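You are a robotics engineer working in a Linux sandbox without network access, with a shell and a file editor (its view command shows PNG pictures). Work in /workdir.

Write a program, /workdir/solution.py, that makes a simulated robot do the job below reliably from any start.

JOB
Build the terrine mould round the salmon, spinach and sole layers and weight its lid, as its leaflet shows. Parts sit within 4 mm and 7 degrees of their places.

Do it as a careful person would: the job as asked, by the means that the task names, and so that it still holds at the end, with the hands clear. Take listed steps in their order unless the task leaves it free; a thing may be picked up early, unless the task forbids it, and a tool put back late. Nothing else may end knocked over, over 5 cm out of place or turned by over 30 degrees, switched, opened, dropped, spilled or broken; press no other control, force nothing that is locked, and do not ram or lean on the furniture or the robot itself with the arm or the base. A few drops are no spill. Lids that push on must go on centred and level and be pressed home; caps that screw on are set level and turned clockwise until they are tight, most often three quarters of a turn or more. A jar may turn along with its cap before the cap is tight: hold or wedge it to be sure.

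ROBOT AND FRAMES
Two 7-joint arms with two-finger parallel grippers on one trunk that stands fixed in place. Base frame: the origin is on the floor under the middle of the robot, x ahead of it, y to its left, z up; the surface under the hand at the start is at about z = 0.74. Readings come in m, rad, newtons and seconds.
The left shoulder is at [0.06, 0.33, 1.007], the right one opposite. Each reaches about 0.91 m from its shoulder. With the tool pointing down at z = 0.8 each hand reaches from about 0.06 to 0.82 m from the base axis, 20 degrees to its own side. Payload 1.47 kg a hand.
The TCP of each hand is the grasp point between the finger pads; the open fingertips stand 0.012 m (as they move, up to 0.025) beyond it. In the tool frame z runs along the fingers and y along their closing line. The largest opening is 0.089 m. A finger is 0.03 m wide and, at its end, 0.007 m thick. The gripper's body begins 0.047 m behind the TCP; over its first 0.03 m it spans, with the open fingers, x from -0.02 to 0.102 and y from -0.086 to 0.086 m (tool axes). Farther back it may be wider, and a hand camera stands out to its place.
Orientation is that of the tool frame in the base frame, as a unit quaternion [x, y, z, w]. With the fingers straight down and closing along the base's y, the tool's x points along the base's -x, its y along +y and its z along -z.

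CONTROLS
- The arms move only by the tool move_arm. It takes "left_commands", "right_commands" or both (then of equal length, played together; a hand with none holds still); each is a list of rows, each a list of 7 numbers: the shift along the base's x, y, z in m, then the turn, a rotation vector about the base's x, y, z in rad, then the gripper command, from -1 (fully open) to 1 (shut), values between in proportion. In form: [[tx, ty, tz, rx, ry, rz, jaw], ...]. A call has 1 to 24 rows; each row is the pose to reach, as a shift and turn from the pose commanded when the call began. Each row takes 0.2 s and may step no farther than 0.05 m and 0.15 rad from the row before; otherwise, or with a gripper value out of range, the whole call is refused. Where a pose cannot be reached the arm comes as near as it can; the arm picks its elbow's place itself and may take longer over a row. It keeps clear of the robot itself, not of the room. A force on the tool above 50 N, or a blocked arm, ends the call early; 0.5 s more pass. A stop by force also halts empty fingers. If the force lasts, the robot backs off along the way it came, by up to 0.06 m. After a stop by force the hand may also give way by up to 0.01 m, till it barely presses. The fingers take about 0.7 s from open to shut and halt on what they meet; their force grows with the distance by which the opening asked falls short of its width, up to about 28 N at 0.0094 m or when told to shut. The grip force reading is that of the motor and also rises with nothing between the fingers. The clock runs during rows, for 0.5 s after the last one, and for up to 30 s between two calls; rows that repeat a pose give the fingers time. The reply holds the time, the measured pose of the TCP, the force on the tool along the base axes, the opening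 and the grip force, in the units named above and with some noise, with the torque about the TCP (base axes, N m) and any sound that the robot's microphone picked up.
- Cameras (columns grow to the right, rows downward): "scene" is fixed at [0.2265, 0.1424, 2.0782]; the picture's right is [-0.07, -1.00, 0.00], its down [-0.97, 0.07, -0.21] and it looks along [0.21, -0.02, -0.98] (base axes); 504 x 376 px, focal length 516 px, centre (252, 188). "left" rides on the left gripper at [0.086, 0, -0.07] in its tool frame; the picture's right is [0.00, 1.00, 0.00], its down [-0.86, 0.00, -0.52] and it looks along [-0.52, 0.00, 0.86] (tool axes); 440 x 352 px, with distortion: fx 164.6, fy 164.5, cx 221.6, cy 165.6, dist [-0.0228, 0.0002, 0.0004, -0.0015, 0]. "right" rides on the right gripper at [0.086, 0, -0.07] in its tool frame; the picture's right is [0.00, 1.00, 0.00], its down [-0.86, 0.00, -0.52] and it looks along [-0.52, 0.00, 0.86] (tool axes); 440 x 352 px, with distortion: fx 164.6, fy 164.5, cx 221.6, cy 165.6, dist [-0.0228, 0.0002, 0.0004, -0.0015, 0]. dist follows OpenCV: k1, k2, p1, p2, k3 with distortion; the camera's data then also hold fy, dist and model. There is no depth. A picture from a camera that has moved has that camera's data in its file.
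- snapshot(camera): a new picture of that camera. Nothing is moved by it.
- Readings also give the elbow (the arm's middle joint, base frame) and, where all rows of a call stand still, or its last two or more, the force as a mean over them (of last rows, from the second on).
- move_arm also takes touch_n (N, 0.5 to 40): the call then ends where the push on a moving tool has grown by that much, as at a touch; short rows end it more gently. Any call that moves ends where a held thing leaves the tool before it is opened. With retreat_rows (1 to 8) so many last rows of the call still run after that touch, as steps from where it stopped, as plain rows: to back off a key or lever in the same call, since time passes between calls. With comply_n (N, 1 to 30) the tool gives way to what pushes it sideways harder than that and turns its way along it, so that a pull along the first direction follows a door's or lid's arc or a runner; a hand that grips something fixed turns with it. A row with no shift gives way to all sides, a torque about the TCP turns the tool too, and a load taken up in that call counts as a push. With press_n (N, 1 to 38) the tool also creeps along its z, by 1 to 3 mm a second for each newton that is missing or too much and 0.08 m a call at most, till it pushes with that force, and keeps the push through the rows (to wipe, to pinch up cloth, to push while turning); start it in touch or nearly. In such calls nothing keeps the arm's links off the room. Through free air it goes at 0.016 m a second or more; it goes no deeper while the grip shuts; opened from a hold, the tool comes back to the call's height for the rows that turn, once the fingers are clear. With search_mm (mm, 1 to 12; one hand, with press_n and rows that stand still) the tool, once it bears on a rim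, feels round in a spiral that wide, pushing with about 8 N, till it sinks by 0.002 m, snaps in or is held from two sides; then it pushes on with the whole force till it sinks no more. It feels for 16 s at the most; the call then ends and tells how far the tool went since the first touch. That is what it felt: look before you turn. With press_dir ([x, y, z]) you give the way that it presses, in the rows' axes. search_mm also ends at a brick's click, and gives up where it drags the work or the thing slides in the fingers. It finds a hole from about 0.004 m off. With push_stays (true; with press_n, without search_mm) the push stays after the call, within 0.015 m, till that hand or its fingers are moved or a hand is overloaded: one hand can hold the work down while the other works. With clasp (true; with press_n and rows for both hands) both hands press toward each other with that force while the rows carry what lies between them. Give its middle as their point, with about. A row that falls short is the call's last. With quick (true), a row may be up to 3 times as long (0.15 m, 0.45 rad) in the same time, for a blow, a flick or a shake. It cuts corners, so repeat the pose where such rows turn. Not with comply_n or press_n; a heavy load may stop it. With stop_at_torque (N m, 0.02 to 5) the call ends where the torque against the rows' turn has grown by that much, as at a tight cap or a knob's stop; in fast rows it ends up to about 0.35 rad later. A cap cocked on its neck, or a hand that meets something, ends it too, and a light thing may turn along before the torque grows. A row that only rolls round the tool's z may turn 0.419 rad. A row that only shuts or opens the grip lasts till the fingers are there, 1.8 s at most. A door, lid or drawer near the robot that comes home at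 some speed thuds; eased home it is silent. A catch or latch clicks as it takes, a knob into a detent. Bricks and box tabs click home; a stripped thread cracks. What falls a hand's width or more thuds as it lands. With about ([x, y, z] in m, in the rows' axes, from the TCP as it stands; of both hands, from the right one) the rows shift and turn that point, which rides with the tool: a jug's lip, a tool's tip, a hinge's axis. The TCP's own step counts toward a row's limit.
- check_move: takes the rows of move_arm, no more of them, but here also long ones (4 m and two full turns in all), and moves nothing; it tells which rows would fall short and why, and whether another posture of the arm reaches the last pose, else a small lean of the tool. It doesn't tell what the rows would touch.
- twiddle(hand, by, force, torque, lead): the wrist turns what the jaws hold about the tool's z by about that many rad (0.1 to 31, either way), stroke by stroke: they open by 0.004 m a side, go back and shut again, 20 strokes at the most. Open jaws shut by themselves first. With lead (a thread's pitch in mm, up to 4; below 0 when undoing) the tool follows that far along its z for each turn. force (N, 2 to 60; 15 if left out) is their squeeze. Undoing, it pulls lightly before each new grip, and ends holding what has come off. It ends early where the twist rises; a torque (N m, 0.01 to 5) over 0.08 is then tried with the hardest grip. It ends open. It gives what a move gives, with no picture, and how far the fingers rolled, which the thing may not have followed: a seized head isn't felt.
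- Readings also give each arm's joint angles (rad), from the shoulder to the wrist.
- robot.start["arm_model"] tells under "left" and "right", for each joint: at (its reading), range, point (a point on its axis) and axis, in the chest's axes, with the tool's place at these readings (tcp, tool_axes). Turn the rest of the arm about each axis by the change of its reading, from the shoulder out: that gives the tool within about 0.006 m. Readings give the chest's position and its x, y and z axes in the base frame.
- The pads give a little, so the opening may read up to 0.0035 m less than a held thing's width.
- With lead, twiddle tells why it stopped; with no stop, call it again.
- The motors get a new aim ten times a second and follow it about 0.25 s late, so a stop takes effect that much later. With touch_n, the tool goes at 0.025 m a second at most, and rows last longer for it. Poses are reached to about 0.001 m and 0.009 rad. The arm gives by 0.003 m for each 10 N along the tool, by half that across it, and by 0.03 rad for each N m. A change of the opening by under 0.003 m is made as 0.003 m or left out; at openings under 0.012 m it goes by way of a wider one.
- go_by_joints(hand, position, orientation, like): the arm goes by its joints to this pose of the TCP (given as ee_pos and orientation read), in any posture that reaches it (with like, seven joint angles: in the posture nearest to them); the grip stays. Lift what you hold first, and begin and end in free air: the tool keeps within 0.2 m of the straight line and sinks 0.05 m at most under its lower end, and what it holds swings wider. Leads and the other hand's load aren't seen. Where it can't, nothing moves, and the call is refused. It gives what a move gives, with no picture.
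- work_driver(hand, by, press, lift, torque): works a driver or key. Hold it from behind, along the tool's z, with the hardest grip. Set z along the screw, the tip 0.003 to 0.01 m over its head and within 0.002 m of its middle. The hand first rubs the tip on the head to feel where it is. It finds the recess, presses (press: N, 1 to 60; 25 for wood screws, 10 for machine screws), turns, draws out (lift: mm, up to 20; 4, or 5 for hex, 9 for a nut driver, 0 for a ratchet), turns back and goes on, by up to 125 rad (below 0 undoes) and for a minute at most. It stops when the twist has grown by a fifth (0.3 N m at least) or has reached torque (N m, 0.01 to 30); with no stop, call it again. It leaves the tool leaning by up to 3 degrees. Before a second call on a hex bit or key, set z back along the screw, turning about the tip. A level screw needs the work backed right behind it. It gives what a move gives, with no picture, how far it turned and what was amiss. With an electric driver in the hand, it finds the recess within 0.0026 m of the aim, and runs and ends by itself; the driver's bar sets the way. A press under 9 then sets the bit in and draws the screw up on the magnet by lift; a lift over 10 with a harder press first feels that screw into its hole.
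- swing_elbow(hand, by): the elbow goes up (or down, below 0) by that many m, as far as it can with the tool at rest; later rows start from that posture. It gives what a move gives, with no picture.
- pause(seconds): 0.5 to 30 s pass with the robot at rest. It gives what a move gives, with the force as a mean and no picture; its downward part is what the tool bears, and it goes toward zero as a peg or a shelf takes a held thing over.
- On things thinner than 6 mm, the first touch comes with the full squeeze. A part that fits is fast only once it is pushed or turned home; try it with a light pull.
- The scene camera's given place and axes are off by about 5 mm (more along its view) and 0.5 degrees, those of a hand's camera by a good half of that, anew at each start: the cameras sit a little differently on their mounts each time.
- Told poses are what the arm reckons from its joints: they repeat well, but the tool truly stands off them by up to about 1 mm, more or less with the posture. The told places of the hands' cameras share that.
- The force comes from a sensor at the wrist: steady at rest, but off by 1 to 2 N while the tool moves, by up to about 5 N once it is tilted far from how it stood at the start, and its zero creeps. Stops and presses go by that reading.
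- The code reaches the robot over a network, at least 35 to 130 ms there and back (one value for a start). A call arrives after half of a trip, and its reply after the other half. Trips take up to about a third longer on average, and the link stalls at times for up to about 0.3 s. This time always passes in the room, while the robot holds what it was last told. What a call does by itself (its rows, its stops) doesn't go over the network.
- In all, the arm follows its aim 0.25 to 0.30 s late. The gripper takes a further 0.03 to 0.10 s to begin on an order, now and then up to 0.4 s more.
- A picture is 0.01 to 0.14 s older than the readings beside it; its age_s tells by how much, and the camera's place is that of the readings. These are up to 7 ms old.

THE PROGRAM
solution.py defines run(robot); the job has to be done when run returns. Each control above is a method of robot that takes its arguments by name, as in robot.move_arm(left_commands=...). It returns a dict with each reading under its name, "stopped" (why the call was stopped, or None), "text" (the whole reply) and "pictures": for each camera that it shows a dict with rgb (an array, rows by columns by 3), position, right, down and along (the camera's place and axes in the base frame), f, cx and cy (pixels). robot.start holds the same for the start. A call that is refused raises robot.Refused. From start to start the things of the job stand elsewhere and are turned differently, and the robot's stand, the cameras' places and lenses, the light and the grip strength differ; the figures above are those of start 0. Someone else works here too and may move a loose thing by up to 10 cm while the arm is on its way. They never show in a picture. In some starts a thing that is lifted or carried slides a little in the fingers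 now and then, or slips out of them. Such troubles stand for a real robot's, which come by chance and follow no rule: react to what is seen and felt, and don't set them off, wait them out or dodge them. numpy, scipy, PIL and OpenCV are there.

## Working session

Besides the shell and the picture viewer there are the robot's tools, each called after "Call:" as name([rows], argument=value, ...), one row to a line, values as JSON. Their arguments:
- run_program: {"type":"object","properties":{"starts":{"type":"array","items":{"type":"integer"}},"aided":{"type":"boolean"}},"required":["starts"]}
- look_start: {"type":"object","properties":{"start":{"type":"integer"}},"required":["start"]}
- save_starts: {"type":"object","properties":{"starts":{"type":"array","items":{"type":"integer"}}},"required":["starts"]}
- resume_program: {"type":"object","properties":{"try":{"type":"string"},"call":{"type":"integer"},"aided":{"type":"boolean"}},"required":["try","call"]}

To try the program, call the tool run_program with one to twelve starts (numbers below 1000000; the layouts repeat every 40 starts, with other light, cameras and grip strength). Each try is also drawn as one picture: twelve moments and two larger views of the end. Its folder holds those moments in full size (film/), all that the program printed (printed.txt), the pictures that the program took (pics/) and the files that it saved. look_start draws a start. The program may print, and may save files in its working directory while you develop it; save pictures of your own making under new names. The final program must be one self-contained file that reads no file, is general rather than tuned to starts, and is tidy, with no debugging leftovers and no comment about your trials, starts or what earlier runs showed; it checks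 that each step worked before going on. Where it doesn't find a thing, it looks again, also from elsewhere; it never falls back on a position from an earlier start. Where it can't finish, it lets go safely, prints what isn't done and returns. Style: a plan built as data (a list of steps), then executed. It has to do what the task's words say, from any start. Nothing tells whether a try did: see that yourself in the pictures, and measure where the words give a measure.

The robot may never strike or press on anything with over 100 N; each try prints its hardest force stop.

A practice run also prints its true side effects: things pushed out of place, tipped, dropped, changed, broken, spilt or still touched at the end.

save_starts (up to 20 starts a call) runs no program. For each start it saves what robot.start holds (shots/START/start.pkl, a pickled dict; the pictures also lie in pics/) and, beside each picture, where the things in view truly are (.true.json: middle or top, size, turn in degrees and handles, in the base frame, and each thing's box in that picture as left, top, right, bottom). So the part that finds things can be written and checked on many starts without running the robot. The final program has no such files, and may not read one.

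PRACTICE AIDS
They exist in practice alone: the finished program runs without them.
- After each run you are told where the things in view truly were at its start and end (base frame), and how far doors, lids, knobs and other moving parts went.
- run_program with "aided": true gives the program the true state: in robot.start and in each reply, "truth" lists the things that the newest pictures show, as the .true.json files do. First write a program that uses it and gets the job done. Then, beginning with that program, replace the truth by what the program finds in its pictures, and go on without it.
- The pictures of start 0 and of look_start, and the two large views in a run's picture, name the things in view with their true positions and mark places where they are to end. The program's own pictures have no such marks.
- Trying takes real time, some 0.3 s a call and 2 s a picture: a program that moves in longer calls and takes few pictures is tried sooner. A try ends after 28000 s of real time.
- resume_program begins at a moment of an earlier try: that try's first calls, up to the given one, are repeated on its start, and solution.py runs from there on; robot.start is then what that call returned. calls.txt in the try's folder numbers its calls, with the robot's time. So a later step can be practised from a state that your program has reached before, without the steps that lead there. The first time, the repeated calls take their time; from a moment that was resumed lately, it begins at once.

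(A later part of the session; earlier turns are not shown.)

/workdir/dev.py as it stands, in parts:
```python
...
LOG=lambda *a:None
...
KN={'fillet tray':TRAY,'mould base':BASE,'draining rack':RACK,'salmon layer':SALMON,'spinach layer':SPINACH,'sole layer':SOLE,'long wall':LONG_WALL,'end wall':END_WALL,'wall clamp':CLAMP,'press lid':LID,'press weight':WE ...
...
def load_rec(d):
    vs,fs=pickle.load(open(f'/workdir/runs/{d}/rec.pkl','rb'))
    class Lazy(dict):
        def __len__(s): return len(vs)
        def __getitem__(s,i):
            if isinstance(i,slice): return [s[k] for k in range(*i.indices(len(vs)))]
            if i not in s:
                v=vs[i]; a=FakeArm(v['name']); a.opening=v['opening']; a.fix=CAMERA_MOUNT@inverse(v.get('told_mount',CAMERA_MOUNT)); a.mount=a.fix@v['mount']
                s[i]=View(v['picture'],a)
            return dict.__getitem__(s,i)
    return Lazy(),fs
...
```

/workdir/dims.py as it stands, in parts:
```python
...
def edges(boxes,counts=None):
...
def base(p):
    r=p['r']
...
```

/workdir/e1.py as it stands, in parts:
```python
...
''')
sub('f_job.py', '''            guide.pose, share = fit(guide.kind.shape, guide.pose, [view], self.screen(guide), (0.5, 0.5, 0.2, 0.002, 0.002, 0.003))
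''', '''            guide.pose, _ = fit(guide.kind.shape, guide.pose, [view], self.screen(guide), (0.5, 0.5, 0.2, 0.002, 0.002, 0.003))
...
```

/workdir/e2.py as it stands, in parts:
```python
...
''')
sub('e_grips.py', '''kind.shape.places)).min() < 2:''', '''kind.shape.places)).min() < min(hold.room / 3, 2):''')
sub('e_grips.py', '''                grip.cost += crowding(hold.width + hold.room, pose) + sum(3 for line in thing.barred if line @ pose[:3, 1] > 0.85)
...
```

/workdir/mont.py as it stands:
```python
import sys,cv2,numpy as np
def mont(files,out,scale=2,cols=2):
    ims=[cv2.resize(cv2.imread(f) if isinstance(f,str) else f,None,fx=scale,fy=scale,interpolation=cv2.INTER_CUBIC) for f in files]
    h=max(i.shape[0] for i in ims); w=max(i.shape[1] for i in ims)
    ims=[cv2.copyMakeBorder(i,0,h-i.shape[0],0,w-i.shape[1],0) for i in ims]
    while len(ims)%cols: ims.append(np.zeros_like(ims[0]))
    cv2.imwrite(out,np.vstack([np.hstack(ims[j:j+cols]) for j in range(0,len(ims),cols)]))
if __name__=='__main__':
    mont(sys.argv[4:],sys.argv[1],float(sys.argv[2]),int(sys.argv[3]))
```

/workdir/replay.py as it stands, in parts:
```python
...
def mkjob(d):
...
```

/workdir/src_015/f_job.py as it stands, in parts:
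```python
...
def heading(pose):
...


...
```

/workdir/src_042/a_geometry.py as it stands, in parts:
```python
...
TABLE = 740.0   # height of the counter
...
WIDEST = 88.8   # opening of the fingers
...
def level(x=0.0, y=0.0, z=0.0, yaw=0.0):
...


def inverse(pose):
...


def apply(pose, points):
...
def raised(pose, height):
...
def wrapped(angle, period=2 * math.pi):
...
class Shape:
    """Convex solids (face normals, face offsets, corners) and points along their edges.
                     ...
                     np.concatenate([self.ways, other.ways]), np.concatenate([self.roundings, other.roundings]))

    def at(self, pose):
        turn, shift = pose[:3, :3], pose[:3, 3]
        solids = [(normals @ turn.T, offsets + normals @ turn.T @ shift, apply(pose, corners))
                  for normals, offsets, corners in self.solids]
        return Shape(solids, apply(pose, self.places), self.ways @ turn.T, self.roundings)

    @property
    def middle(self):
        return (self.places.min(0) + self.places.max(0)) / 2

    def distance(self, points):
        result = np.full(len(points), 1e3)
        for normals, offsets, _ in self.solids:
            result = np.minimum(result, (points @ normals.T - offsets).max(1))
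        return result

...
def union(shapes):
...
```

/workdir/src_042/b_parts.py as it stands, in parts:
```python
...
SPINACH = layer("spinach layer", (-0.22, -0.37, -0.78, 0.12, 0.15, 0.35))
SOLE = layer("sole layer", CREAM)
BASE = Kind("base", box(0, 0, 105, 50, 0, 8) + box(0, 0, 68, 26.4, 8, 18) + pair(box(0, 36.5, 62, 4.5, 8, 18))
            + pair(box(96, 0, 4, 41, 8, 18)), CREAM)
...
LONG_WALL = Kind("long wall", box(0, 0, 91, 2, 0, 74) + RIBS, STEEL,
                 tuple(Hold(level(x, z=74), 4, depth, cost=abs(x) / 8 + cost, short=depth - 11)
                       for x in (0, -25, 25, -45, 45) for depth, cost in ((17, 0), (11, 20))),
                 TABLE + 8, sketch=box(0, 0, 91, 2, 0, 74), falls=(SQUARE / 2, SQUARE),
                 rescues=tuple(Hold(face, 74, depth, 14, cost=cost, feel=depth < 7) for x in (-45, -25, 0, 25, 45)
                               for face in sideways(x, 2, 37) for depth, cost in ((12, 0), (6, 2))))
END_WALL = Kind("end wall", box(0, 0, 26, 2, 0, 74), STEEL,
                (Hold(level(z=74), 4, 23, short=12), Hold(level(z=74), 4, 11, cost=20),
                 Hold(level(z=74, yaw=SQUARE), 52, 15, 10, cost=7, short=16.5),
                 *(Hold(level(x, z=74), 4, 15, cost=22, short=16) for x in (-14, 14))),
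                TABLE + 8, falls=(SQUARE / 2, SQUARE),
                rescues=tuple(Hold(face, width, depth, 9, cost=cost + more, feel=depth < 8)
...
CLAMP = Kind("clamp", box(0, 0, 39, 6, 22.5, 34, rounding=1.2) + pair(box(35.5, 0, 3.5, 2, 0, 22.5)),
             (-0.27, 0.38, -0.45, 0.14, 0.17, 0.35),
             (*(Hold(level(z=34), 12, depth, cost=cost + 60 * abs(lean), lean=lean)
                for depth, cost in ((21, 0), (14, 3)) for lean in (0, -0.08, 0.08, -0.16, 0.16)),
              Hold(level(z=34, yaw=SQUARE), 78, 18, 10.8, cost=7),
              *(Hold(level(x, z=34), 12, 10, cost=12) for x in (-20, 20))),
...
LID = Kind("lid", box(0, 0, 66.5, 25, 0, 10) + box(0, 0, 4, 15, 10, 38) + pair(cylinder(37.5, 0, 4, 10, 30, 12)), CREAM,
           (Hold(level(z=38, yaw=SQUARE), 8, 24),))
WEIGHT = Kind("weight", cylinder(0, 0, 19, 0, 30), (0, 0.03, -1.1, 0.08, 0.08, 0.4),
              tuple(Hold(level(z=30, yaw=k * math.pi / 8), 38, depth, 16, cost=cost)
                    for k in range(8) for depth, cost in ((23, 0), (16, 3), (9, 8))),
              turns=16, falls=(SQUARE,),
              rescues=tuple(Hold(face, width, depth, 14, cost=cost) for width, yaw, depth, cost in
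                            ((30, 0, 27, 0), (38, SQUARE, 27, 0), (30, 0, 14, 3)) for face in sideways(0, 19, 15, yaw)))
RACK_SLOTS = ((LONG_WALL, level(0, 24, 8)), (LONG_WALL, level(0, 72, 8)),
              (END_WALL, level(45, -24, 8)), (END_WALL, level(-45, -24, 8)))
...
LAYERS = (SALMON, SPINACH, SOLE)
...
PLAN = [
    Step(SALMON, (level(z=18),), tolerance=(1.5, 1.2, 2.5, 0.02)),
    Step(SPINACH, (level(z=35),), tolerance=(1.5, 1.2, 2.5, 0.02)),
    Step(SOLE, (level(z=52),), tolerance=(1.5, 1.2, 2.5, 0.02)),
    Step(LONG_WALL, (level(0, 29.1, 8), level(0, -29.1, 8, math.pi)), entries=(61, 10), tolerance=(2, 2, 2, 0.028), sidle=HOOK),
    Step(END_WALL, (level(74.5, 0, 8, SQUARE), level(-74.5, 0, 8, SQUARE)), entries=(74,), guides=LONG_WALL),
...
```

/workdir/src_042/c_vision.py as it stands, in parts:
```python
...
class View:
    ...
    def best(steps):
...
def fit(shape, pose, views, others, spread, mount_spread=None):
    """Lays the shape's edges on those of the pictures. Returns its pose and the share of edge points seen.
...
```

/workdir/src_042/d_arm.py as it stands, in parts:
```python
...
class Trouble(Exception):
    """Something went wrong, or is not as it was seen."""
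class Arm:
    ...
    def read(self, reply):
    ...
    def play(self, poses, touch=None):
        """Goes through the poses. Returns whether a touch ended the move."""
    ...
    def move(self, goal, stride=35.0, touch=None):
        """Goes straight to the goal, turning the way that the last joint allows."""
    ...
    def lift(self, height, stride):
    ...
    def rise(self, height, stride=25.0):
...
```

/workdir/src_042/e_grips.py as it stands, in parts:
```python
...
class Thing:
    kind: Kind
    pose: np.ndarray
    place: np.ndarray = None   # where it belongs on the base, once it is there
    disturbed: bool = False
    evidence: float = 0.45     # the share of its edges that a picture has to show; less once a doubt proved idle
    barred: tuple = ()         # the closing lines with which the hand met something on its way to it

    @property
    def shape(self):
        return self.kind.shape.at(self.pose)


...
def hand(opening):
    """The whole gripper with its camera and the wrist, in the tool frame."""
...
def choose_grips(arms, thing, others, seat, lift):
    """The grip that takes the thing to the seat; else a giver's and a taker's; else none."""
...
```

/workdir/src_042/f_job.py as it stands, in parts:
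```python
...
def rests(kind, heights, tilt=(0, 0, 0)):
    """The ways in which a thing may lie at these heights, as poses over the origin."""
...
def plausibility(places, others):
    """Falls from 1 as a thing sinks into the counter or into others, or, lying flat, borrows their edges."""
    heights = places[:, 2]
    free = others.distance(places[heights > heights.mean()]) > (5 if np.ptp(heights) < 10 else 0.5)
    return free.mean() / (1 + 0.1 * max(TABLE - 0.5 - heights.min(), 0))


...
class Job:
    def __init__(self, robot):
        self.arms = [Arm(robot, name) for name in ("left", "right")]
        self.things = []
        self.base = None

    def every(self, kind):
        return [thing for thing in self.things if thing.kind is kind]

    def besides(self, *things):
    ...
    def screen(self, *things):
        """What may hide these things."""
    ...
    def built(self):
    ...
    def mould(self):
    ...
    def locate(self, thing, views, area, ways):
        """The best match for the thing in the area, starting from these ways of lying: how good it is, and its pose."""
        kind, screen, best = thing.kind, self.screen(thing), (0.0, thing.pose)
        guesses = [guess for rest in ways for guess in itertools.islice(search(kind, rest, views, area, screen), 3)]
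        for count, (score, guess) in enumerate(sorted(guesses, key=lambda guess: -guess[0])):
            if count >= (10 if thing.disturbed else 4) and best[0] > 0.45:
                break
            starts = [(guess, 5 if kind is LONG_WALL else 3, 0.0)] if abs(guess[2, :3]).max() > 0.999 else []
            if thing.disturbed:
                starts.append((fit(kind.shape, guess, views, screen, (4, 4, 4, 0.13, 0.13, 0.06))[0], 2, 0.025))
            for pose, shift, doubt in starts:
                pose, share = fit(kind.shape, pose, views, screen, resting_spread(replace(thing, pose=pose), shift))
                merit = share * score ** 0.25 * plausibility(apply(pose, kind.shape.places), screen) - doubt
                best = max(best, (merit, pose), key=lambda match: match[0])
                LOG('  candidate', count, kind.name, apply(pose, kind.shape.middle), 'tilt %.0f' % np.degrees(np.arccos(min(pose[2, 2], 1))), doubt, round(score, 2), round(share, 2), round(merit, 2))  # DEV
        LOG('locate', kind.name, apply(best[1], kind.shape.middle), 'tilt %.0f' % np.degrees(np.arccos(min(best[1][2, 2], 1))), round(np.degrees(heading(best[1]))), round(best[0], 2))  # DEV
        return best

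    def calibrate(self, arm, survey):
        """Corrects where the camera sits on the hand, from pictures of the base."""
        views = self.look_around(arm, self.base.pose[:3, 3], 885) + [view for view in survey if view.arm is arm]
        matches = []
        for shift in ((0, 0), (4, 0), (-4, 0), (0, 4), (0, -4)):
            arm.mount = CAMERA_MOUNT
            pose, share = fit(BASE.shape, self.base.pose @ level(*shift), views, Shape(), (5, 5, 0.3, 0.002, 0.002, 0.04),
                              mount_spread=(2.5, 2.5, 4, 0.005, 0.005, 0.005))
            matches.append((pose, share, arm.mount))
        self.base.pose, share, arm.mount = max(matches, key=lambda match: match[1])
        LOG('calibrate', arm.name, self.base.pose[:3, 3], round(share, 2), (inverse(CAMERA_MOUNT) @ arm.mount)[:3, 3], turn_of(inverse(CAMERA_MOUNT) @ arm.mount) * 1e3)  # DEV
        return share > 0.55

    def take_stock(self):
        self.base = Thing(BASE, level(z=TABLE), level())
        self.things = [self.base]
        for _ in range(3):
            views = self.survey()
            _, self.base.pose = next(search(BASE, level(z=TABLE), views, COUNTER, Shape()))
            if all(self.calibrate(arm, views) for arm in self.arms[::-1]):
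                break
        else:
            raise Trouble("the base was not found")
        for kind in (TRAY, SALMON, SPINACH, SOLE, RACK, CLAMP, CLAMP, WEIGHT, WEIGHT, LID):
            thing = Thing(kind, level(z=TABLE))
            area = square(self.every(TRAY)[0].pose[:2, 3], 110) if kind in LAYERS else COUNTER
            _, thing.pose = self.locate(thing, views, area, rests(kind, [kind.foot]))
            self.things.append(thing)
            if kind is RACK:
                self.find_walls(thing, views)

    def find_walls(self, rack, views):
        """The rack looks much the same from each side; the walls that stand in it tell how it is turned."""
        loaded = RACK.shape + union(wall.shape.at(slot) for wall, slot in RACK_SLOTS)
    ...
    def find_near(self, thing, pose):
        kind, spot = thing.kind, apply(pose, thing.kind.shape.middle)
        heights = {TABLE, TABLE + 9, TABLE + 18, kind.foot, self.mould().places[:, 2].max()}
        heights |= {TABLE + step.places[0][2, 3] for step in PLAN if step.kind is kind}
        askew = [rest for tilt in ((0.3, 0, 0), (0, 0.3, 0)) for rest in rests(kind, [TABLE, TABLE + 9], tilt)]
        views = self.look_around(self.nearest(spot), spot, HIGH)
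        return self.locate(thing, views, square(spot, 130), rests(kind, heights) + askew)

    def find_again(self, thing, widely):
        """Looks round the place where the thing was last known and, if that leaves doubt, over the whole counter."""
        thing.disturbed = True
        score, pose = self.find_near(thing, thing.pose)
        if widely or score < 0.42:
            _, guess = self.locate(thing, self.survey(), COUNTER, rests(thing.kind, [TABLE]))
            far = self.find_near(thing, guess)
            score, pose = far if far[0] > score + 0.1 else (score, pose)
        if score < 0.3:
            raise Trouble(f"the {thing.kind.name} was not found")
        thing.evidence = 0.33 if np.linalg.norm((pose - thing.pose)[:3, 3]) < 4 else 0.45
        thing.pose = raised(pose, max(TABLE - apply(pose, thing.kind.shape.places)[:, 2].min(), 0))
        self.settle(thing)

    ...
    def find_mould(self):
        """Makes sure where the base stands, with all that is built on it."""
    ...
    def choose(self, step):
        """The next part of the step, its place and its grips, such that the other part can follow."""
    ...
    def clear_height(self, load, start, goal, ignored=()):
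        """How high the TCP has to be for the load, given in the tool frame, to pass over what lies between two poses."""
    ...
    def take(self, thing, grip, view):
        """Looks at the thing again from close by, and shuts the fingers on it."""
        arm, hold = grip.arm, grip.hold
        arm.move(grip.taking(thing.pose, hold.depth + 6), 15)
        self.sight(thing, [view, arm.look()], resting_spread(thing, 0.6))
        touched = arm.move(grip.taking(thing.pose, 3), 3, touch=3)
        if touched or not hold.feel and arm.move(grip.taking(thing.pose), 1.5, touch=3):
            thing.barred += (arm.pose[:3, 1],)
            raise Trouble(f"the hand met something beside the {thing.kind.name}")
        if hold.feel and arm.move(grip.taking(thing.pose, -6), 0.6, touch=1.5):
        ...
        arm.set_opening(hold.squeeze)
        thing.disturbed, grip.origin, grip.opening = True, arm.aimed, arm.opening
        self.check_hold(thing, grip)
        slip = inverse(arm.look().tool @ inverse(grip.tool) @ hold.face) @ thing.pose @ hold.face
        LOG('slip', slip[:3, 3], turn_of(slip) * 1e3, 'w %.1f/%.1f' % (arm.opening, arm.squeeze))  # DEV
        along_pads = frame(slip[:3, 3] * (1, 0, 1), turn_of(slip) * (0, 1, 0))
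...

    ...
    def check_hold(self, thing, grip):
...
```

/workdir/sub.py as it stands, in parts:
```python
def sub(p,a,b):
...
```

View /workdir/v/a.png

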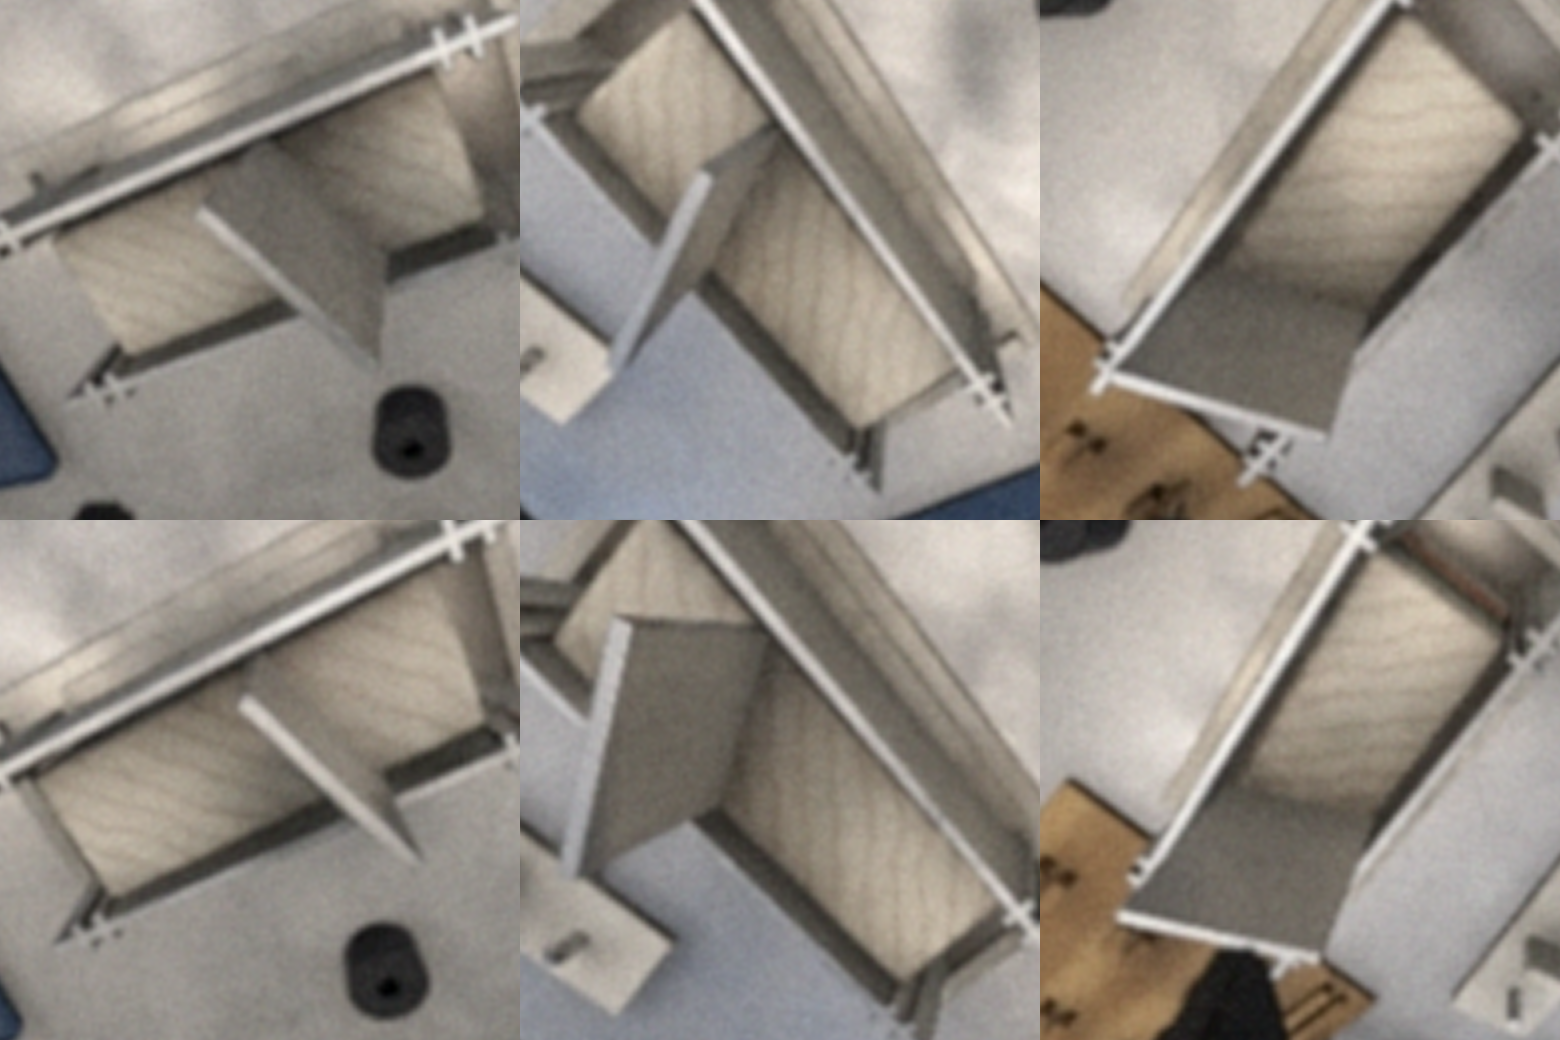

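```bash
cd /workdir; python3 - <<'EOF'
from sub import sub
sub('a_geometry.py', '''    @property
    def middle(self):''', '''    def grown(self, margin):
        return Shape((normals, offsets + margin, corners) for normals, offsets, corners in self.solids)

    @property
    def middle(self):''')
sub('e_grips.py', '''    disturbed: bool = False
''', '''    disturbed: bool = False    # whether it may rest askew
    handled: bool = False      # whether it has been in the fingers
''')
sub('f_job.py', '''    """Falls from 1 as a thing sinks into the counter or into others, or, lying flat, borrows their edges."""
    heights = places[:, 2]
''', '''    """Falls from 1 as a thing floats, sinks into the counter or into others, or, lying flat, borrows their edges."""
    heights = places[:, 2]
    if heights.min() > TABLE + 30 and others.distance(places).min() > 8:
        return 0.0
''')
sub('f_job.py', '''        self.base = None

''', '''        self.base = None
        self.first_views, self.first_parts = [], Shape()   # the counter as it was at the start

''')
sub('f_job.py', '''                merit = share * score ** 0.25 * plausibility(apply(pose, kind.shape.places), screen) - doubt
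''', '''                worth = score ** 0.25 * plausibility(apply(pose, kind.shape.places), screen)
                if thing.handled and share * worth > best[0]:
                    share -= self.old_edges(kind, pose)
                merit = share * worth - doubt
''')
sub('f_job.py', '''    def calibrate(self, arm, survey):''', '''    def old_edges(self, kind, pose):
        """The share of a match's edges, beyond chance, that were there at the start and so belong to something else."""
        _, share = fit(kind.shape, pose, self.first_views, self.first_parts, (1, 1, 1, 0.01, 0.01, 0.01))
        LOG('  old', round(share, 2))  # DEV
        return max(share - 0.25, 0)

    def calibrate(self, arm, survey):''')
sub('f_job.py', '''                self.find_walls(thing, views)

''', '''                self.find_walls(thing, views)
        self.first_views, self.first_parts = views, self.screen(self.base).grown(5)

''')
sub('f_job.py', '''        heights = {TABLE, TABLE + 9, TABLE + 18, kind.foot, self.mould().places[:, 2].max()}
        heights |= {TABLE + step.places[0][2, 3] for step in PLAN if step.kind is kind}
        askew = [rest for tilt in ((0.3, 0, 0), (0, 0.3, 0)) for rest in rests(kind, [TABLE, TABLE + 9], tilt)]
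''', '''        stack = max(other.shape.places[:, 2].max() for other in self.built() if other.kind in (BASE, *LAYERS))
        heights = {TABLE, TABLE + 9, TABLE + 18, kind.foot, stack, self.mould().places[:, 2].max()}
        heights |= {TABLE + step.places[0][2, 3] for step in PLAN if step.kind is kind}
        askew = [rest for tilt in ((0.3, 0, 0), (0, 0.3, 0)) for rest in rests(kind, [TABLE, TABLE + 9, stack], tilt)]
''')
sub('f_job.py', '''        self.check_hold(thing, grip)
        slip = ''', '''        self.check_hold(thing, grip)
        thing.handled = True
        slip = ''')
EOF
cat > q13.py <<'EOF'
from replay import *
import dev
job=mkjob('042_start251')
dev.LOG=lambda *a: print(*a) if a[0] in('locate','mould','settled','  old') else None
for st in PLAN[:4]:
    for t,p in zip(job.every(st.kind),st.places): t.place=p; t.pose=job.base.pose@p
w=job.every(END_WALL)
th=min(w,key=lambda t:t.pose[1,3]); th.handled=True
def attempt(q,pose):
    job.queue=q; t0=time.time()
    job.find_mould(); th.pose=pose
    try: job.find_again(th,len(q)>6)
    except Trouble as e: print(e)
    print('=>',th.shape.middle,time.time()-t0)
    t,p,ch=job.choose(PLAN[4]) if 0 else (th,None,choose_grips(job.arms,th,job.besides(th),job.base.pose@PLAN[4].places[1],88))
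    for g in ch: print('grip',g.arm.name,round(g.cost,1),g.hold.width,g.hold.depth,g.hold.face[:3,3])
attempt([242,244,246,249,252,254,258,260,262,265,267,269,274,276,278],level(580,-110,850,0))
o=[x for x in w if x is not th][0]; o.place=PLAN[4].places[0]; o.pose=job.base.pose@o.place
if o.pose[1,3]>-118: o.place=PLAN[4].places[1]; o.pose=job.base.pose@o.place
attempt([322,324,326,322,324,326],level(580,-110,850,0))
attempt([370,372,374,377,379,382,385,387,390,393,395,397,401,403,405],level(800,-150,740,0))
EOF
OMP_NUM_THREADS=1 python3 q13.py 2>&1 | cut -c1-150 | awk '/^  old/{printf "%s ",$2; next}{print}'
```

```text
mould [ 571.   -119.69  739.97] [-0.39  1.13  0.29] [-0.43  0.27 -1.02] 0.62
0.12 locate end wall [566.68 -97.93 846.11] tilt 0 31 0.56
0.46 0.48 0.51 0.61 0.63 0.36 0.46 0.32 0.55 0.41 locate end wall [375.36 328.8  741.39] tilt 90 -180 0.22
0.41 0.41 0.58 0.67 0.54 0.58 0.48 0.58 0.55 0.28 0.53 0.47 0.48 0.43 0.57 0.55 0.53 0.59 0.42 0.52 0.43 0.49 0.3 0.43 0.59 0.47 0.5 0.35 0.44 0.43 0.38 locate end wall [379.75 337.89 749.3 ] tilt 90 -179 0.35
=> [566.68 -97.93 846.11] 71.2487723827362
grip right 1.1 4 23 [ 0.  0. 74.]
mould [ 570.91 -119.79  740.15] [-0.09  0.1   0.18] [1.31 0.7  0.14] 0.61
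0.11 0.11 locate end wall [ 585.28 -128.62  820.72] tilt 84 39 0.55
=> [ 585.28 -128.62  820.72] 24.170478582382202
grip right 5.9 52 7 [ 0.  2. 66.]
grip left 4.3 4 23 [ 0.  0. 74.]
mould [ 570.97 -119.68  739.9 ] [ 0.11 -0.07 -0.26] [-0.63 -0.66 -1.09] 0.63
0.4 0.36 0.26 0.29 0.37 0.34 0.37 0.34 0.2 0.35 0.51 locate end wall [ 801.97 -206.61  784.34] tilt 5 168 0.39
0.45 0.45 0.2 0.2 0.57 0.62 0.62 0.29 0.51 0.52 0.55 0.31 locate end wall [428.39 338.39 741.87] tilt 91 0 0.21
0.52 0.54 0.66 0.58 0.37 0.42 0.54 0.45 0.54 0.44 0.5 0.45 0.46 0.43 0.44 0.43 0.42 0.39 0.41 0.57 0.58 0.64 0.53 0.4 0.35 0.47 0.33 0.32 0.35 0.4 locate end wall [483.9  440.65 741.99] tilt 89 1 0.33
settled 740.0 7.8
=> [ 801.97 -206.61  777.  ] 86.38694834709167
grip right 2.2 4 23 [ 0.  0. 74.]
```

```bash
cd /workdir; cat > q15.py <<'EOF'
from dev import *
import re,os
K={k.name:k for k in KN.values()}
for lf in sorted(glob.glob('runs/0[12][0-9]_*/log.txt')+glob.glob('runs/040_*/log.txt')):
    d=lf.split('/')[1]; L=open(lf).read().splitlines()
    ch=[i for i,l in enumerate(L) if l.startswith('CHOOSE')]
    if not ch: continue
    loc=[i for i,l in enumerate(L) if l.startswith('locate') and i>ch[0]]
    if not loc or not os.path.exists(f'runs/{d}/rec.pkl'): continue
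    try: V,F=load_rec(d)
    except Exception as e: continue
    # first parts
    first=[]; pat=re.compile(r'locate ([a-z ]+) \[(.*?)\] (?:tilt (\S+) )?(\S+) (\S+)$')
    def fitat(name,mid,lo=0):
        k=K_by[name]; best=None
        for f in F[lo:]:
            if f['who'] in('locate',) and len(f['shape'][0])==len(k.shape.solids):
                e=np.linalg.norm(apply(f['result'][0],k.shape.middle)-mid)
                if e<0.15 and (best is None or e<best[0]): best=(e,f)
        return best and best[1]
    K_by=K
    ok=True
    for l in L[:ch[0]]:
        m=pat.match(l)
        if m and m[1] not in('tray','rack'):
            f=fitat(m[1],np.array(m[2].split(),float))
            if f: first.append(K[m[1]].shape.at(f['result'][0]))
        m=re.match(r'rack \[(.*?)\] (\S+)',l)
        if m:
            rp=level(*np.array(m[1].split(),float),np.radians(float(m[2]))); first+=[w.shape.at(rp@s) for w,s in RACK_SLOTS]
    if len(first)<10: continue
    parts=union(first).grown(5)
    for i in loc:
        m=pat.match(L[i]); 
        if not m: continue
        f=fitat(m[1],np.array(m[2].split(),float))
        if not f: continue
        nxt=[l for l in L[i+1:] if l.startswith(('locate','TROUBLE','slip'))]
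        vs=V[0:6]
        for v in vs:
            for g in F:
                if g['who']=='locate' and g['views'][:1]==[0]:
                    v.arm.mount=v.arm.fix@g['arms'][vs.index(v)][0]; break
        _,s=fit(K[m[1]].shape,f['result'][0],vs,parts,(1,1,1,.01,.01,.01))
        print(d,m[1],m[2],'tilt',m[3],'views',len(f['views']),'share %.2f'%f['result'][1],'merit',m[5],'old %.2f'%s,'next:',nxt[0][:34] if nxt else '',flush=True)
EOF
OMP_NUM_THREADS=1 python3 q15.py 2>&1 | cut -c1-170 > /tmp/old.txt; wc -l /tmp/old.txt; grep "next: slip" /tmp/old.txt | sed 's/next.*//' | awk '{print $NF, $0}' | sort -rn | cut -d' ' -f2- | head -24; echo; grep "next: slip" /tmp/old.txt | sed 's/.*merit //' | sort -n | cut -d' ' -f1,3 | head -16 | tr '\n' ';'
```

```text
213 /tmp/old.txt
020_start36 salmon layer 608.1 -24.3 766.1 tilt 1 views 3 share 0.83 merit 0.62 old 0.69 
029_start225 salmon layer 643.3 -23.7 766.9 tilt 1 views 3 share 0.80 merit 0.61 old 0.66 
028_start214 spinach layer  655.7 -277.7  753.  tilt 1 views 3 share 0.80 merit 0.65 old 0.44 
029_start221 spinach layer  628.3 -239.4  752.2 tilt 1 views 3 share 0.88 merit 0.72 old 0.36 
028_start219 spinach layer  647.1 -186.4  752.8 tilt 4 views 3 share 0.88 merit 0.72 old 0.35 
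025_start99 spinach layer  644.9 -162.3  753.1 tilt 2 views 3 share 0.91 merit 0.77 old 0.34 
021_start0 end wall  374.  -249.6  740.7 tilt 91 views 3 share 0.60 merit 0.37 old 0.34 
020_start32 clamp  649.5 -100.3  757.3 tilt 180 views 3 share 0.81 merit 0.57 old 0.32 
029_start224 spinach layer  659.3 -214.5  751.9 tilt 1 views 3 share 0.91 merit 0.76 old 0.31 
040_start244 sole layer  627.6 -337.7  752.1 tilt 0 views 3 share 0.79 merit 0.7 old 0.29 
021_start36 end wall 407.6 404.  824.3 tilt 88 views 3 share 0.47 merit 0.29 old 0.29 
023_start101 end wall 676.5 220.3 762.1 tilt 90 views 3 share 1.00 merit 0.9 old 0.28 
021_start28 clamp 627.2 276.8 773.7 tilt 3 views 3 share 0.67 merit 0.33 old 0.28 
020_start28 end wall 525.1 269.3 757.4 tilt 91 views 3 share 0.91 merit 0.74 old 0.27 
026_start111 sole layer  599.9 -257.8  752.8 tilt 1 views 3 share 0.78 merit 0.68 old 0.26 
021_start28 clamp 599.3 302.4 772.1 tilt 179 views 3 share 0.45 merit 0.27 old 0.22 
021_start0 end wall 640.6 198.8 751.4 tilt 89 views 3 share 0.76 merit 0.54 old 0.22 
021_start0 end wall 640.5 199.1 751.5 tilt 91 views 3 share 0.72 merit 0.52 old 0.22 
023_start101 end wall 670.7 201.5 758.4 tilt 90 views 3 share 0.92 merit 0.78 old 0.20 
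021_start36 salmon layer  633.6 -154.2  762.9 tilt 8 views 3 share 0.88 merit 0.66 old 0.20 
023_start101 end wall 678.4 223.7 761.4 tilt 90 views 3 share 1.00 merit 0.9 old 0.19 
022_start76 salmon layer  638.8 -187.6  761.2 tilt 7 views 3 share 0.77 merit 0.57 old 0.19 
021_start35 end wall 337.6 130.7 747.  tilt 84 views 3 share 0.77 merit 0.58 old 0.19 
020_start36 spinach layer  650.  -107.5  780.7 tilt 9 views 3 share 0.90 merit 0.7 old 0.19 

0.27 0.22;0.29 0.29;0.33 0.28;0.37 0.34;0.43 0.00;0.45 0.14;0.48 0.00;0.49 0.07;0.49 0.11;0.49 0.13;0.5 0.10;0.51 0.10;0.52 0.07;0.52 0.22;0.53 0.00;0.54 0.15;
```

```bash
cd /workdir; python3 - <<'EOF'
from sub import sub
sub('f_job.py', "views, self.screen(self.base).grown(5)", "views, self.screen().grown(5)")
sub('f_job.py', "far if far[0] > score + 0.1 else", "far if far[0] > max(score + 0.1, 0.45) else")
EOF
cat > x_over.py <<'EOF'
_carry = Job.carry
_state = {}
def carry2(self, thing, grip, goal):
    if not _state:
        rng = _state['rng'] = np.random.default_rng(int(abs(self.base.pose[0, 3]) * 1e4))
        _state['todo'] = [END_WALL, CLAMP, LID, WEIGHT] + [[SPINACH], [SOLE], [LONG_WALL], [LONG_WALL], []][rng.integers(5)]
        _state['skip'] = {k: rng.integers(2) for k in (END_WALL, CLAMP, WEIGHT, LONG_WALL)}
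    rng = _state['rng']
    if thing.kind in _state['todo'] and sum(t.place is not None for t in self.every(thing.kind)) >= _state['skip'].get(thing.kind, 0):
        _state['todo'].remove(thing.kind); arm = grip.arm
        load = hand(arm.opening) + thing.kind.shape.at(inverse(grip.tool))
        height = max(self.clear_height(load, arm.pose, goal, [thing]), goal[2, 3], arm.pose[2, 3] + 25)
        arm.lift(20, 7); arm.rise(height)
        start, top = arm.aimed, raised(goal, height - goal[2, 3])
        d = np.linalg.norm((top - start)[:2, 3]); left = rng.uniform(5, 110 if thing.kind in (END_WALL, CLAMP, WEIGHT) else 60)
        s = max(1 - left / d, 0.1)
        turn = wrapped(heading(top) - heading(start))
        at = lambda s: level(*((start - top)[:3, 3] * (1 - s))) @ level(*top[:3, 3], -turn * (1 - s)) @ level(*-top[:3, 3]) @ top
        arm.move(at(s), 30)
        arm.asked = min(arm.opening + 14, WIDEST)
        with contextlib.suppress(Trouble):
            arm.play([at(min(s + k * 6 / d, 1)) for k in (1, 2, 3, 4)])
        LOG('INJECTED', thing.kind.name, round(left)); print('INJECTED', thing.kind.name)
        raise Trouble('dev drop')
    _carry(self, thing, grip, goal)
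Job.carry = carry2
EOF
python3 build.py x_over.py
```

```text
1373 lines
```

Call:
run_program(starts=[251,240,243,246,248,253])

```text
start 251: the program ran to its end; ended at 1850 s after 770 calls; force stops 1, the hardest at 50 N; side effects: none; picture: runs/043_start251/film.png
truly, at the start (base frame, m): mould base middle [0.572, -0.118, 0.749], turned -81.0 degrees; long wall middle [0.57, 0.115, 0.785], turned -90.0 degrees; end wall middle [0.522, 0.16, 0.785], turned -90.0 degrees; wall clamp middle [0.402, 0.2, 0.757], turned -44.0 degrees; long wall middle [0.618, 0.115, 0.785], turned -90.0 degrees; end wall middle [0.522, 0.07, 0.785], turned -90.0 degrees; wall clamp middle [0.414, 0.054, 0.757], turned 114.0 degrees; salmon layer middle [0.57, -0.371, 0.752], turned -89.0 degrees; spinach layer middle [0.648, -0.369, 0.752], turned -89.0 degrees; sole layer middle [0.492, -0.373, 0.752], turned -89.0 degrees; press lid middle [0.418, -0.087, 0.759], turned 105.0 degrees; press weight middle [0.697, -0.095, 0.755], turned -141.0 degrees; press weight middle [0.706, 0.049, 0.755], turned 69.0 degrees; fillet tray middle [0.57, -0.371, 0.744], turned -89.0 degrees; draining rack middle [0.546, 0.115, 0.75], turned -90.0 degrees; wire rack middle [0.456, 0.39, 0.755], turned -90.0 degrees
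truly, at the end (base frame, m): mould base middle [0.572, -0.118, 0.749], turned -81.0 degrees; long wall middle [0.601, -0.113, 0.785], turned -81.0 degrees; end wall middle [0.584, -0.192, 0.785], turned -172.0 degrees; wall clamp middle [0.402, 0.2, 0.757], turned -44.0 degrees; long wall middle [0.543, -0.122, 0.785], turned -81.0 degrees; end wall middle [0.451, -0.006, 0.742], turned 180.0 degrees; wall clamp middle [0.413, 0.055, 0.757], turned 116.0 degrees; sole layer middle [0.572, -0.118, 0.798], turned -80.0 degrees; press lid middle [0.414, -0.088, 0.759], turned 109.0 degrees; press weight middle [0.697, -0.095, 0.755], turned -141.0 degrees; press weight middle [0.706, 0.049, 0.755], turned 69.0 degrees; wood chip cup middle [0.424, 0.537, 0.75], turned -90.0 degrees; wire rack middle [0.456, 0.39, 0.755], turned -90.0 degrees; spirit burner middle [0.506, 0.537, 0.758], turned -90.0 degrees; fillet tray middle [0.57, -0.371, 0.744], turned -89.0 degrees; sardine tray middle [0.461, 0.673, 0.744], turned -90.0 degrees
Once more: the spinach layer is not where it was
Once more: the left arm was stopped: stopped in row 4 (left hand): the held thing left the tool; the commanded pose is now the measured one
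INJECTED long wall
Once more: dev drop
Once more: the long wall does not go in
Once more: the right arm was stopped: stopped in row 4 (right hand): the held thing left the tool; the commanded pose is now the measured one
INJECTED end wall
Once more: dev drop
Once more: the end wall is not in the fingers
Once more: the left arm was stopped: stopped in row 1 (left hand): the force on the tool passed its limit at 50 N (the readings are from after the stop); the commanded pose is now the measured one
Once more: the end wall is not where it was
Once more: the end wall is not in the fingers
Once more: the end wall is not in the fingers
Once more: the end wall is not where it was
Once more: the end wall is not where it was
Once more: the end wall is not where it was
Stopped, as the end wall does not get to its place. Not done: end wall, clamp, lid, weight

start 240: the program ran to its end; ended at 1368 s after 677 calls; force stops 0; side effects: none; picture: runs/043_start240/film.png
truly, at the start (base frame, m): mould base middle [0.581, 0.084, 0.749], turned -94.0 degrees; long wall middle [0.608, 0.348, 0.785], turned -102.0 degrees; end wall middle [0.57, 0.402, 0.785], turned -102.0 degrees; wall clamp middle [0.429, 0.221, 0.757], turned -28.0 degrees; long wall middle [0.655, 0.339, 0.785], turned -102.0 degrees; end wall middle [0.552, 0.314, 0.785], turned -102.0 degrees; wall clamp middle [0.493, 0.288, 0.761], turned 179.0 degrees; salmon layer middle [0.553, -0.154, 0.752], turned -82.0 degrees; spinach layer middle [0.63, -0.143, 0.752], turned -82.0 degrees; sole layer middle [0.475, -0.166, 0.752], turned -82.0 degrees; press lid middle [0.445, 0.064, 0.759], turned -83.0 degrees; press weight middle [0.689, 0.167, 0.755], turned -133.0 degrees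; press weight middle [0.702, 0.099, 0.755], turned 13.0 degrees; fillet tray middle [0.553, -0.154, 0.744], turned -82.0 degrees; draining rack middle [0.585, 0.353, 0.75], turned -102.0 degrees
truly, at the end (base frame, m): mould base middle [0.581, 0.084, 0.749], turned -94.0 degrees; long wall middle [0.554, 0.085, 0.785], turned 86.0 degrees; end wall middle [0.577, 0.009, 0.786], turned 176.0 degrees; wall clamp middle [0.589, 0.158, 0.818], turned 86.0 degrees; long wall middle [0.612, 0.081, 0.785], turned -94.0 degrees; end wall middle [0.587, 0.158, 0.786], turned -4.0 degrees; wall clamp middle [0.579, 0.009, 0.818], turned -94.0 degrees; sole layer middle [0.582, 0.083, 0.8], turned -93.0 degrees; press lid middle [0.586, 0.082, 0.827], turned -94.0 degrees; press weight middle [0.588, 0.119, 0.833], turned -49.0 degrees; press weight middle [0.584, 0.044, 0.833], turned -74.0 degrees; wire rack middle [0.456, 0.59, 0.755], turned -90.0 degrees; draining rack middle [0.584, 0.352, 0.75], turned -102.0 degrees; drip plate middle [0.616, 0.595, 0.757], turned -90.0 degrees; wood chip cup middle [0.424, 0.737, 0.75], turned -90.0 degrees; press ram middle [0.611, -0.628, 0.789], turned -90.0 degrees
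Once more: the spinach layer is not where it was
INJECTED sole layer
Once more: dev drop
INJECTED end wall
Once more: dev drop
INJECTED clamp
Once more: dev drop
INJECTED lid
Once more: dev drop
INJECTED weight
Once more: dev drop
Once more: the weight is not in the fingers
The mould is built.

start 243: the program ran to its end; ended at 1772 s after 747 calls; force stops 0; side effects: none; picture: runs/043_start243/film.png
truly, at the start (base frame, m): mould base middle [0.538, 0.089, 0.749], turned -90.0 degrees; long wall middle [0.52, 0.315, 0.785], turned -90.0 degrees; end wall middle [0.472, 0.36, 0.785], turned -90.0 degrees; wall clamp middle [0.737, 0.327, 0.757], turned 13.0 degrees; long wall middle [0.568, 0.315, 0.785], turned -90.0 degrees; end wall middle [0.472, 0.27, 0.785], turned -90.0 degrees; wall clamp middle [0.469, 0.452, 0.757], turned -132.0 degrees; salmon layer middle [0.481, -0.156, 0.752], turned -94.0 degrees; spinach layer middle [0.559, -0.161, 0.752], turned -94.0 degrees; sole layer middle [0.403, -0.151, 0.752], turned -94.0 degrees; press lid middle [0.397, 0.14, 0.759], turned -25.0 degrees; press weight middle [0.65, 0.004, 0.755], turned 4.0 degrees; press weight middle [0.676, -0.105, 0.755], turned 41.0 degrees; draining rack middle [0.496, 0.315, 0.75], turned -90.0 degrees; fillet tray middle [0.481, -0.156, 0.744], turned -94.0 degrees
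truly, at the end (base frame, m): mould base middle [0.538, 0.089, 0.749], turned -90.0 degrees; long wall middle [0.509, 0.09, 0.785], turned 90.0 degrees; end wall middle [0.539, 0.015, 0.785], turned -180.0 degrees; long wall middle [0.569, 0.09, 0.785], turned -90.0 degrees; end wall middle [0.463, 0.179, 0.781], turned 3.0 degrees; wall clamp middle [0.469, 0.452, 0.757], turned -132.0 degrees; sole layer middle [0.542, 0.089, 0.8], turned -88.0 degrees; press lid middle [0.393, 0.135, 0.759], turned -31.0 degrees; press weight middle [0.65, 0.004, 0.755], turned 4.0 degrees; press weight middle [0.676, -0.105, 0.755], turned 41.0 degrees; wire rack middle [0.406, 0.59, 0.755], turned -90.0 degrees; draining rack middle [0.496, 0.315, 0.75], turned -90.0 degrees; drip plate middle [0.566, 0.595, 0.757], turned -90.0 degrees; press ram middle [0.561, -0.628, 0.789], turned -90.0 degrees; wood chip cup middle [0.374, 0.737, 0.75], turned -90.0 degrees; spirit burner middle [0.456, 0.737, 0.758], turned -90.0 degrees
INJECTED sole layer
Once more: dev drop
INJECTED end wall
Once more: dev drop
Once more: the end wall sticks
Once more: the end wall is not where it was
Once more: the end wall sticks
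Once more: the end wall is not where it was
Once more: the end wall sticks
Once more: the end wall sticks
Once more: the end wall sticks
Once more: the end wall sticks
Stopped, as the end wall does not get to its place. Not done: end wall, clamp, lid, weight

start 246: the program ran to its end; ended at 1157 s after 586 calls; force stops 0; side effects: none; picture: runs/043_start246/film.png
truly, at the start (base frame, m): mould base middle [0.577, -0.014, 0.749], turned -91.0 degrees; long wall middle [0.52, 0.215, 0.785], turned -90.0 degrees; end wall middle [0.472, 0.26, 0.785], turned -90.0 degrees; wall clamp middle [0.343, 0.205, 0.757], turned -140.0 degrees; long wall middle [0.568, 0.215, 0.785], turned -90.0 degrees; end wall middle [0.472, 0.17, 0.785], turned -90.0 degrees; wall clamp middle [0.423, 0.059, 0.757], turned -126.0 degrees; salmon layer middle [0.497, -0.273, 0.752], turned -87.0 degrees; spinach layer middle [0.575, -0.268, 0.752], turned -87.0 degrees; sole layer middle [0.419, -0.277, 0.752], turned -87.0 degrees; press lid middle [0.43, -0.083, 0.759], turned -10.0 degrees; press weight middle [0.667, 0.242, 0.755], turned -98.0 degrees; press weight middle [0.669, -0.246, 0.755], turned -16.0 degrees; fillet tray middle [0.497, -0.273, 0.744], turned -87.0 degrees; draining rack middle [0.496, 0.215, 0.75], turned -90.0 degrees
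truly, at the end (base frame, m): mould base middle [0.577, -0.014, 0.749], turned -91.0 degrees; long wall middle [0.547, -0.013, 0.785], turned 89.0 degrees; end wall middle [0.576, -0.088, 0.785], turned -1.0 degrees; wall clamp middle [0.578, 0.06, 0.817], turned -92.0 degrees; long wall middle [0.605, -0.015, 0.785], turned 89.0 degrees; end wall middle [0.578, 0.061, 0.785], turned -2.0 degrees; wall clamp middle [0.575, -0.088, 0.817], turned 88.0 degrees; press lid middle [0.576, -0.015, 0.827], turned -91.0 degrees; press weight middle [0.577, 0.022, 0.833], turned -25.0 degrees; press weight middle [0.576, -0.052, 0.833], turned 44.0 degrees; wire rack middle [0.406, 0.49, 0.755], turned -90.0 degrees; drip plate middle [0.566, 0.495, 0.757], turned -90.0 degrees; fillet tray middle [0.497, -0.273, 0.744], turned -87.0 degrees; draining rack middle [0.496, 0.215, 0.75], turned -90.0 degrees; press ram middle [0.561, -0.728, 0.789], turned -90.0 degrees
INJECTED spinach layer
Once more: dev drop
Once more: the left arm was stopped: stopped in row 3 (left hand): the held thing left the tool; the commanded pose is now the measured one
INJECTED clamp
Once more: dev drop
INJECTED lid
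Once more: dev drop
INJECTED weight
Once more: dev drop
The mould is built.

start 248: the program ran to its end; ended at 1451 s after 589 calls; force stops 0; side effects: none; picture: runs/043_start248/film.png
truly, at the start (base frame, m): mould base middle [0.618, -0.016, 0.749], turned 88.0 degrees; long wall middle [0.648, 0.251, 0.785], turned -87.0 degrees; end wall middle [0.598, 0.294, 0.785], turned -87.0 degrees; wall clamp middle [0.459, 0.143, 0.757], turned -132.0 degrees; long wall middle [0.696, 0.254, 0.785], turned -87.0 degrees; end wall middle [0.602, 0.204, 0.785], turned -87.0 degrees; wall clamp middle [0.741, 0.081, 0.757], turned 157.0 degrees; salmon layer middle [0.558, -0.275, 0.752], turned -86.0 degrees; spinach layer middle [0.636, -0.27, 0.752], turned -86.0 degrees; sole layer middle [0.48, -0.28, 0.752], turned -86.0 degrees; press lid middle [0.474, -0.088, 0.759], turned -110.0 degrees; press weight middle [0.76, -0.015, 0.755], turned 80.0 degrees; press weight middle [0.473, 0.035, 0.755], turned -53.0 degrees; fillet tray middle [0.558, -0.275, 0.744], turned -86.0 degrees; wood chip cup middle [0.474, 0.637, 0.75], turned -90.0 degrees; spirit burner middle [0.556, 0.637, 0.758], turned -90.0 degrees
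truly, at the end (base frame, m): mould base middle [0.618, -0.016, 0.749], turned 88.0 degrees; long wall middle [0.589, -0.016, 0.785], turned 88.0 degrees; end wall middle [0.868, 0.027, 0.742], turned 180.0 degrees; wall clamp middle [0.459, 0.143, 0.757], turned -132.0 degrees; long wall middle [0.647, -0.018, 0.785], turned -92.0 degrees; end wall middle [0.622, 0.058, 0.785], turned 178.0 degrees; wall clamp middle [0.741, 0.081, 0.757], turned 157.0 degrees; sole layer middle [0.619, -0.017, 0.8], turned -91.0 degrees; press lid middle [0.474, -0.088, 0.759], turned -110.0 degrees; press weight middle [0.759, -0.015, 0.755], turned 80.0 degrees; press weight middle [0.473, 0.035, 0.755], turned -53.0 degrees; wire rack middle [0.506, 0.49, 0.755], turned -90.0 degrees; fillet tray middle [0.558, -0.275, 0.744], turned -86.0 degrees; drip plate middle [0.666, 0.495, 0.757], turned -90.0 degrees; draining rack middle [0.624, 0.25, 0.75], turned -87.0 degrees
INJECTED end wall
Once more: dev drop
Once more: the hand met something beside the end wall
Once more: the end wall is not in the fingers
Once more: the end wall is not in the fingers
Once more: the end wall is not in the fingers
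Once more: the end wall is not in the fingers
Once more: the end wall is not in the fingers
Once more: the end wall is not in the fingers
Once more: the end wall is not in the fingers
Stopped, as the end wall does not get to its place. Not done: end wall, clamp, lid, weight

start 253: the program ran to its end; ended at 1557 s after 568 calls; force stops 0; side effects: none; picture: runs/043_start253/film.png
truly, at the start (base frame, m): mould base middle [0.618, -0.041, 0.749], turned -91.0 degrees; long wall middle [0.572, 0.238, 0.785], turned -77.0 degrees; end wall middle [0.515, 0.271, 0.785], turned -77.0 degrees; wall clamp middle [0.767, 0.246, 0.757], turned 47.0 degrees; long wall middle [0.618, 0.249, 0.785], turned -77.0 degrees; end wall middle [0.535, 0.183, 0.785], turned -77.0 degrees; wall clamp middle [0.465, 0.071, 0.757], turned 68.0 degrees; salmon layer middle [0.559, -0.27, 0.752], turned -95.0 degrees; spinach layer middle [0.637, -0.277, 0.752], turned -95.0 degrees; sole layer middle [0.481, -0.263, 0.752], turned -95.0 degrees; press lid middle [0.496, -0.067, 0.759], turned 104.0 degrees; press weight middle [0.762, 0.053, 0.755], turned -38.0 degrees; press weight middle [0.763, -0.188, 0.755], turned -82.0 degrees; fillet tray middle [0.559, -0.27, 0.744], turned -95.0 degrees; draining rack middle [0.548, 0.232, 0.75], turned -77.0 degrees
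truly, at the end (base frame, m): mould base middle [0.618, -0.041, 0.749], turned -91.0 degrees; long wall middle [0.598, -0.072, 0.792], turned 89.0 degrees; end wall middle [0.515, 0.271, 0.785], turned -77.0 degrees; wall clamp middle [0.767, 0.246, 0.757], turned 47.0 degrees; long wall middle [0.62, 0.242, 0.785], turned -77.0 degrees; end wall middle [0.535, 0.183, 0.785], turned -77.0 degrees; wall clamp middle [0.465, 0.071, 0.757], turned 68.0 degrees; salmon layer middle [0.621, -0.041, 0.766], turned -92.0 degrees; spinach layer middle [0.628, -0.042, 0.783], turned -94.0 degrees; sole layer middle [0.635, -0.042, 0.8], turned -94.0 degrees; press lid middle [0.496, -0.067, 0.759], turned 104.0 degrees; press weight middle [0.762, 0.053, 0.755], turned -38.0 degrees; press weight middle [0.763, -0.188, 0.755], turned -82.0 degrees; wire rack middle [0.506, 0.49, 0.755], turned -90.0 degrees; fillet tray middle [0.559, -0.27, 0.744], turned -95.0 degrees; draining rack middle [0.548, 0.232, 0.75], turned -77.0 degrees
INJECTED long wall
Once more: dev drop
Once more: the mould is not where it was
Once more: the mould is not where it was
Once more: the mould is not where it was
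Once more: the long wall was not found
Once more: the long wall was not found
Once more: the long wall was not found
Once more: the left arm was stopped: stopped in row 4 (left hand): the held thing left the tool; the commanded pose is now the measured one
Once more: the mould is not where it was
Once more: the mould is not where it was
Stopped, as the long wall does not get to its place. Not done: long wall, end wall, clamp, lid, weight
```

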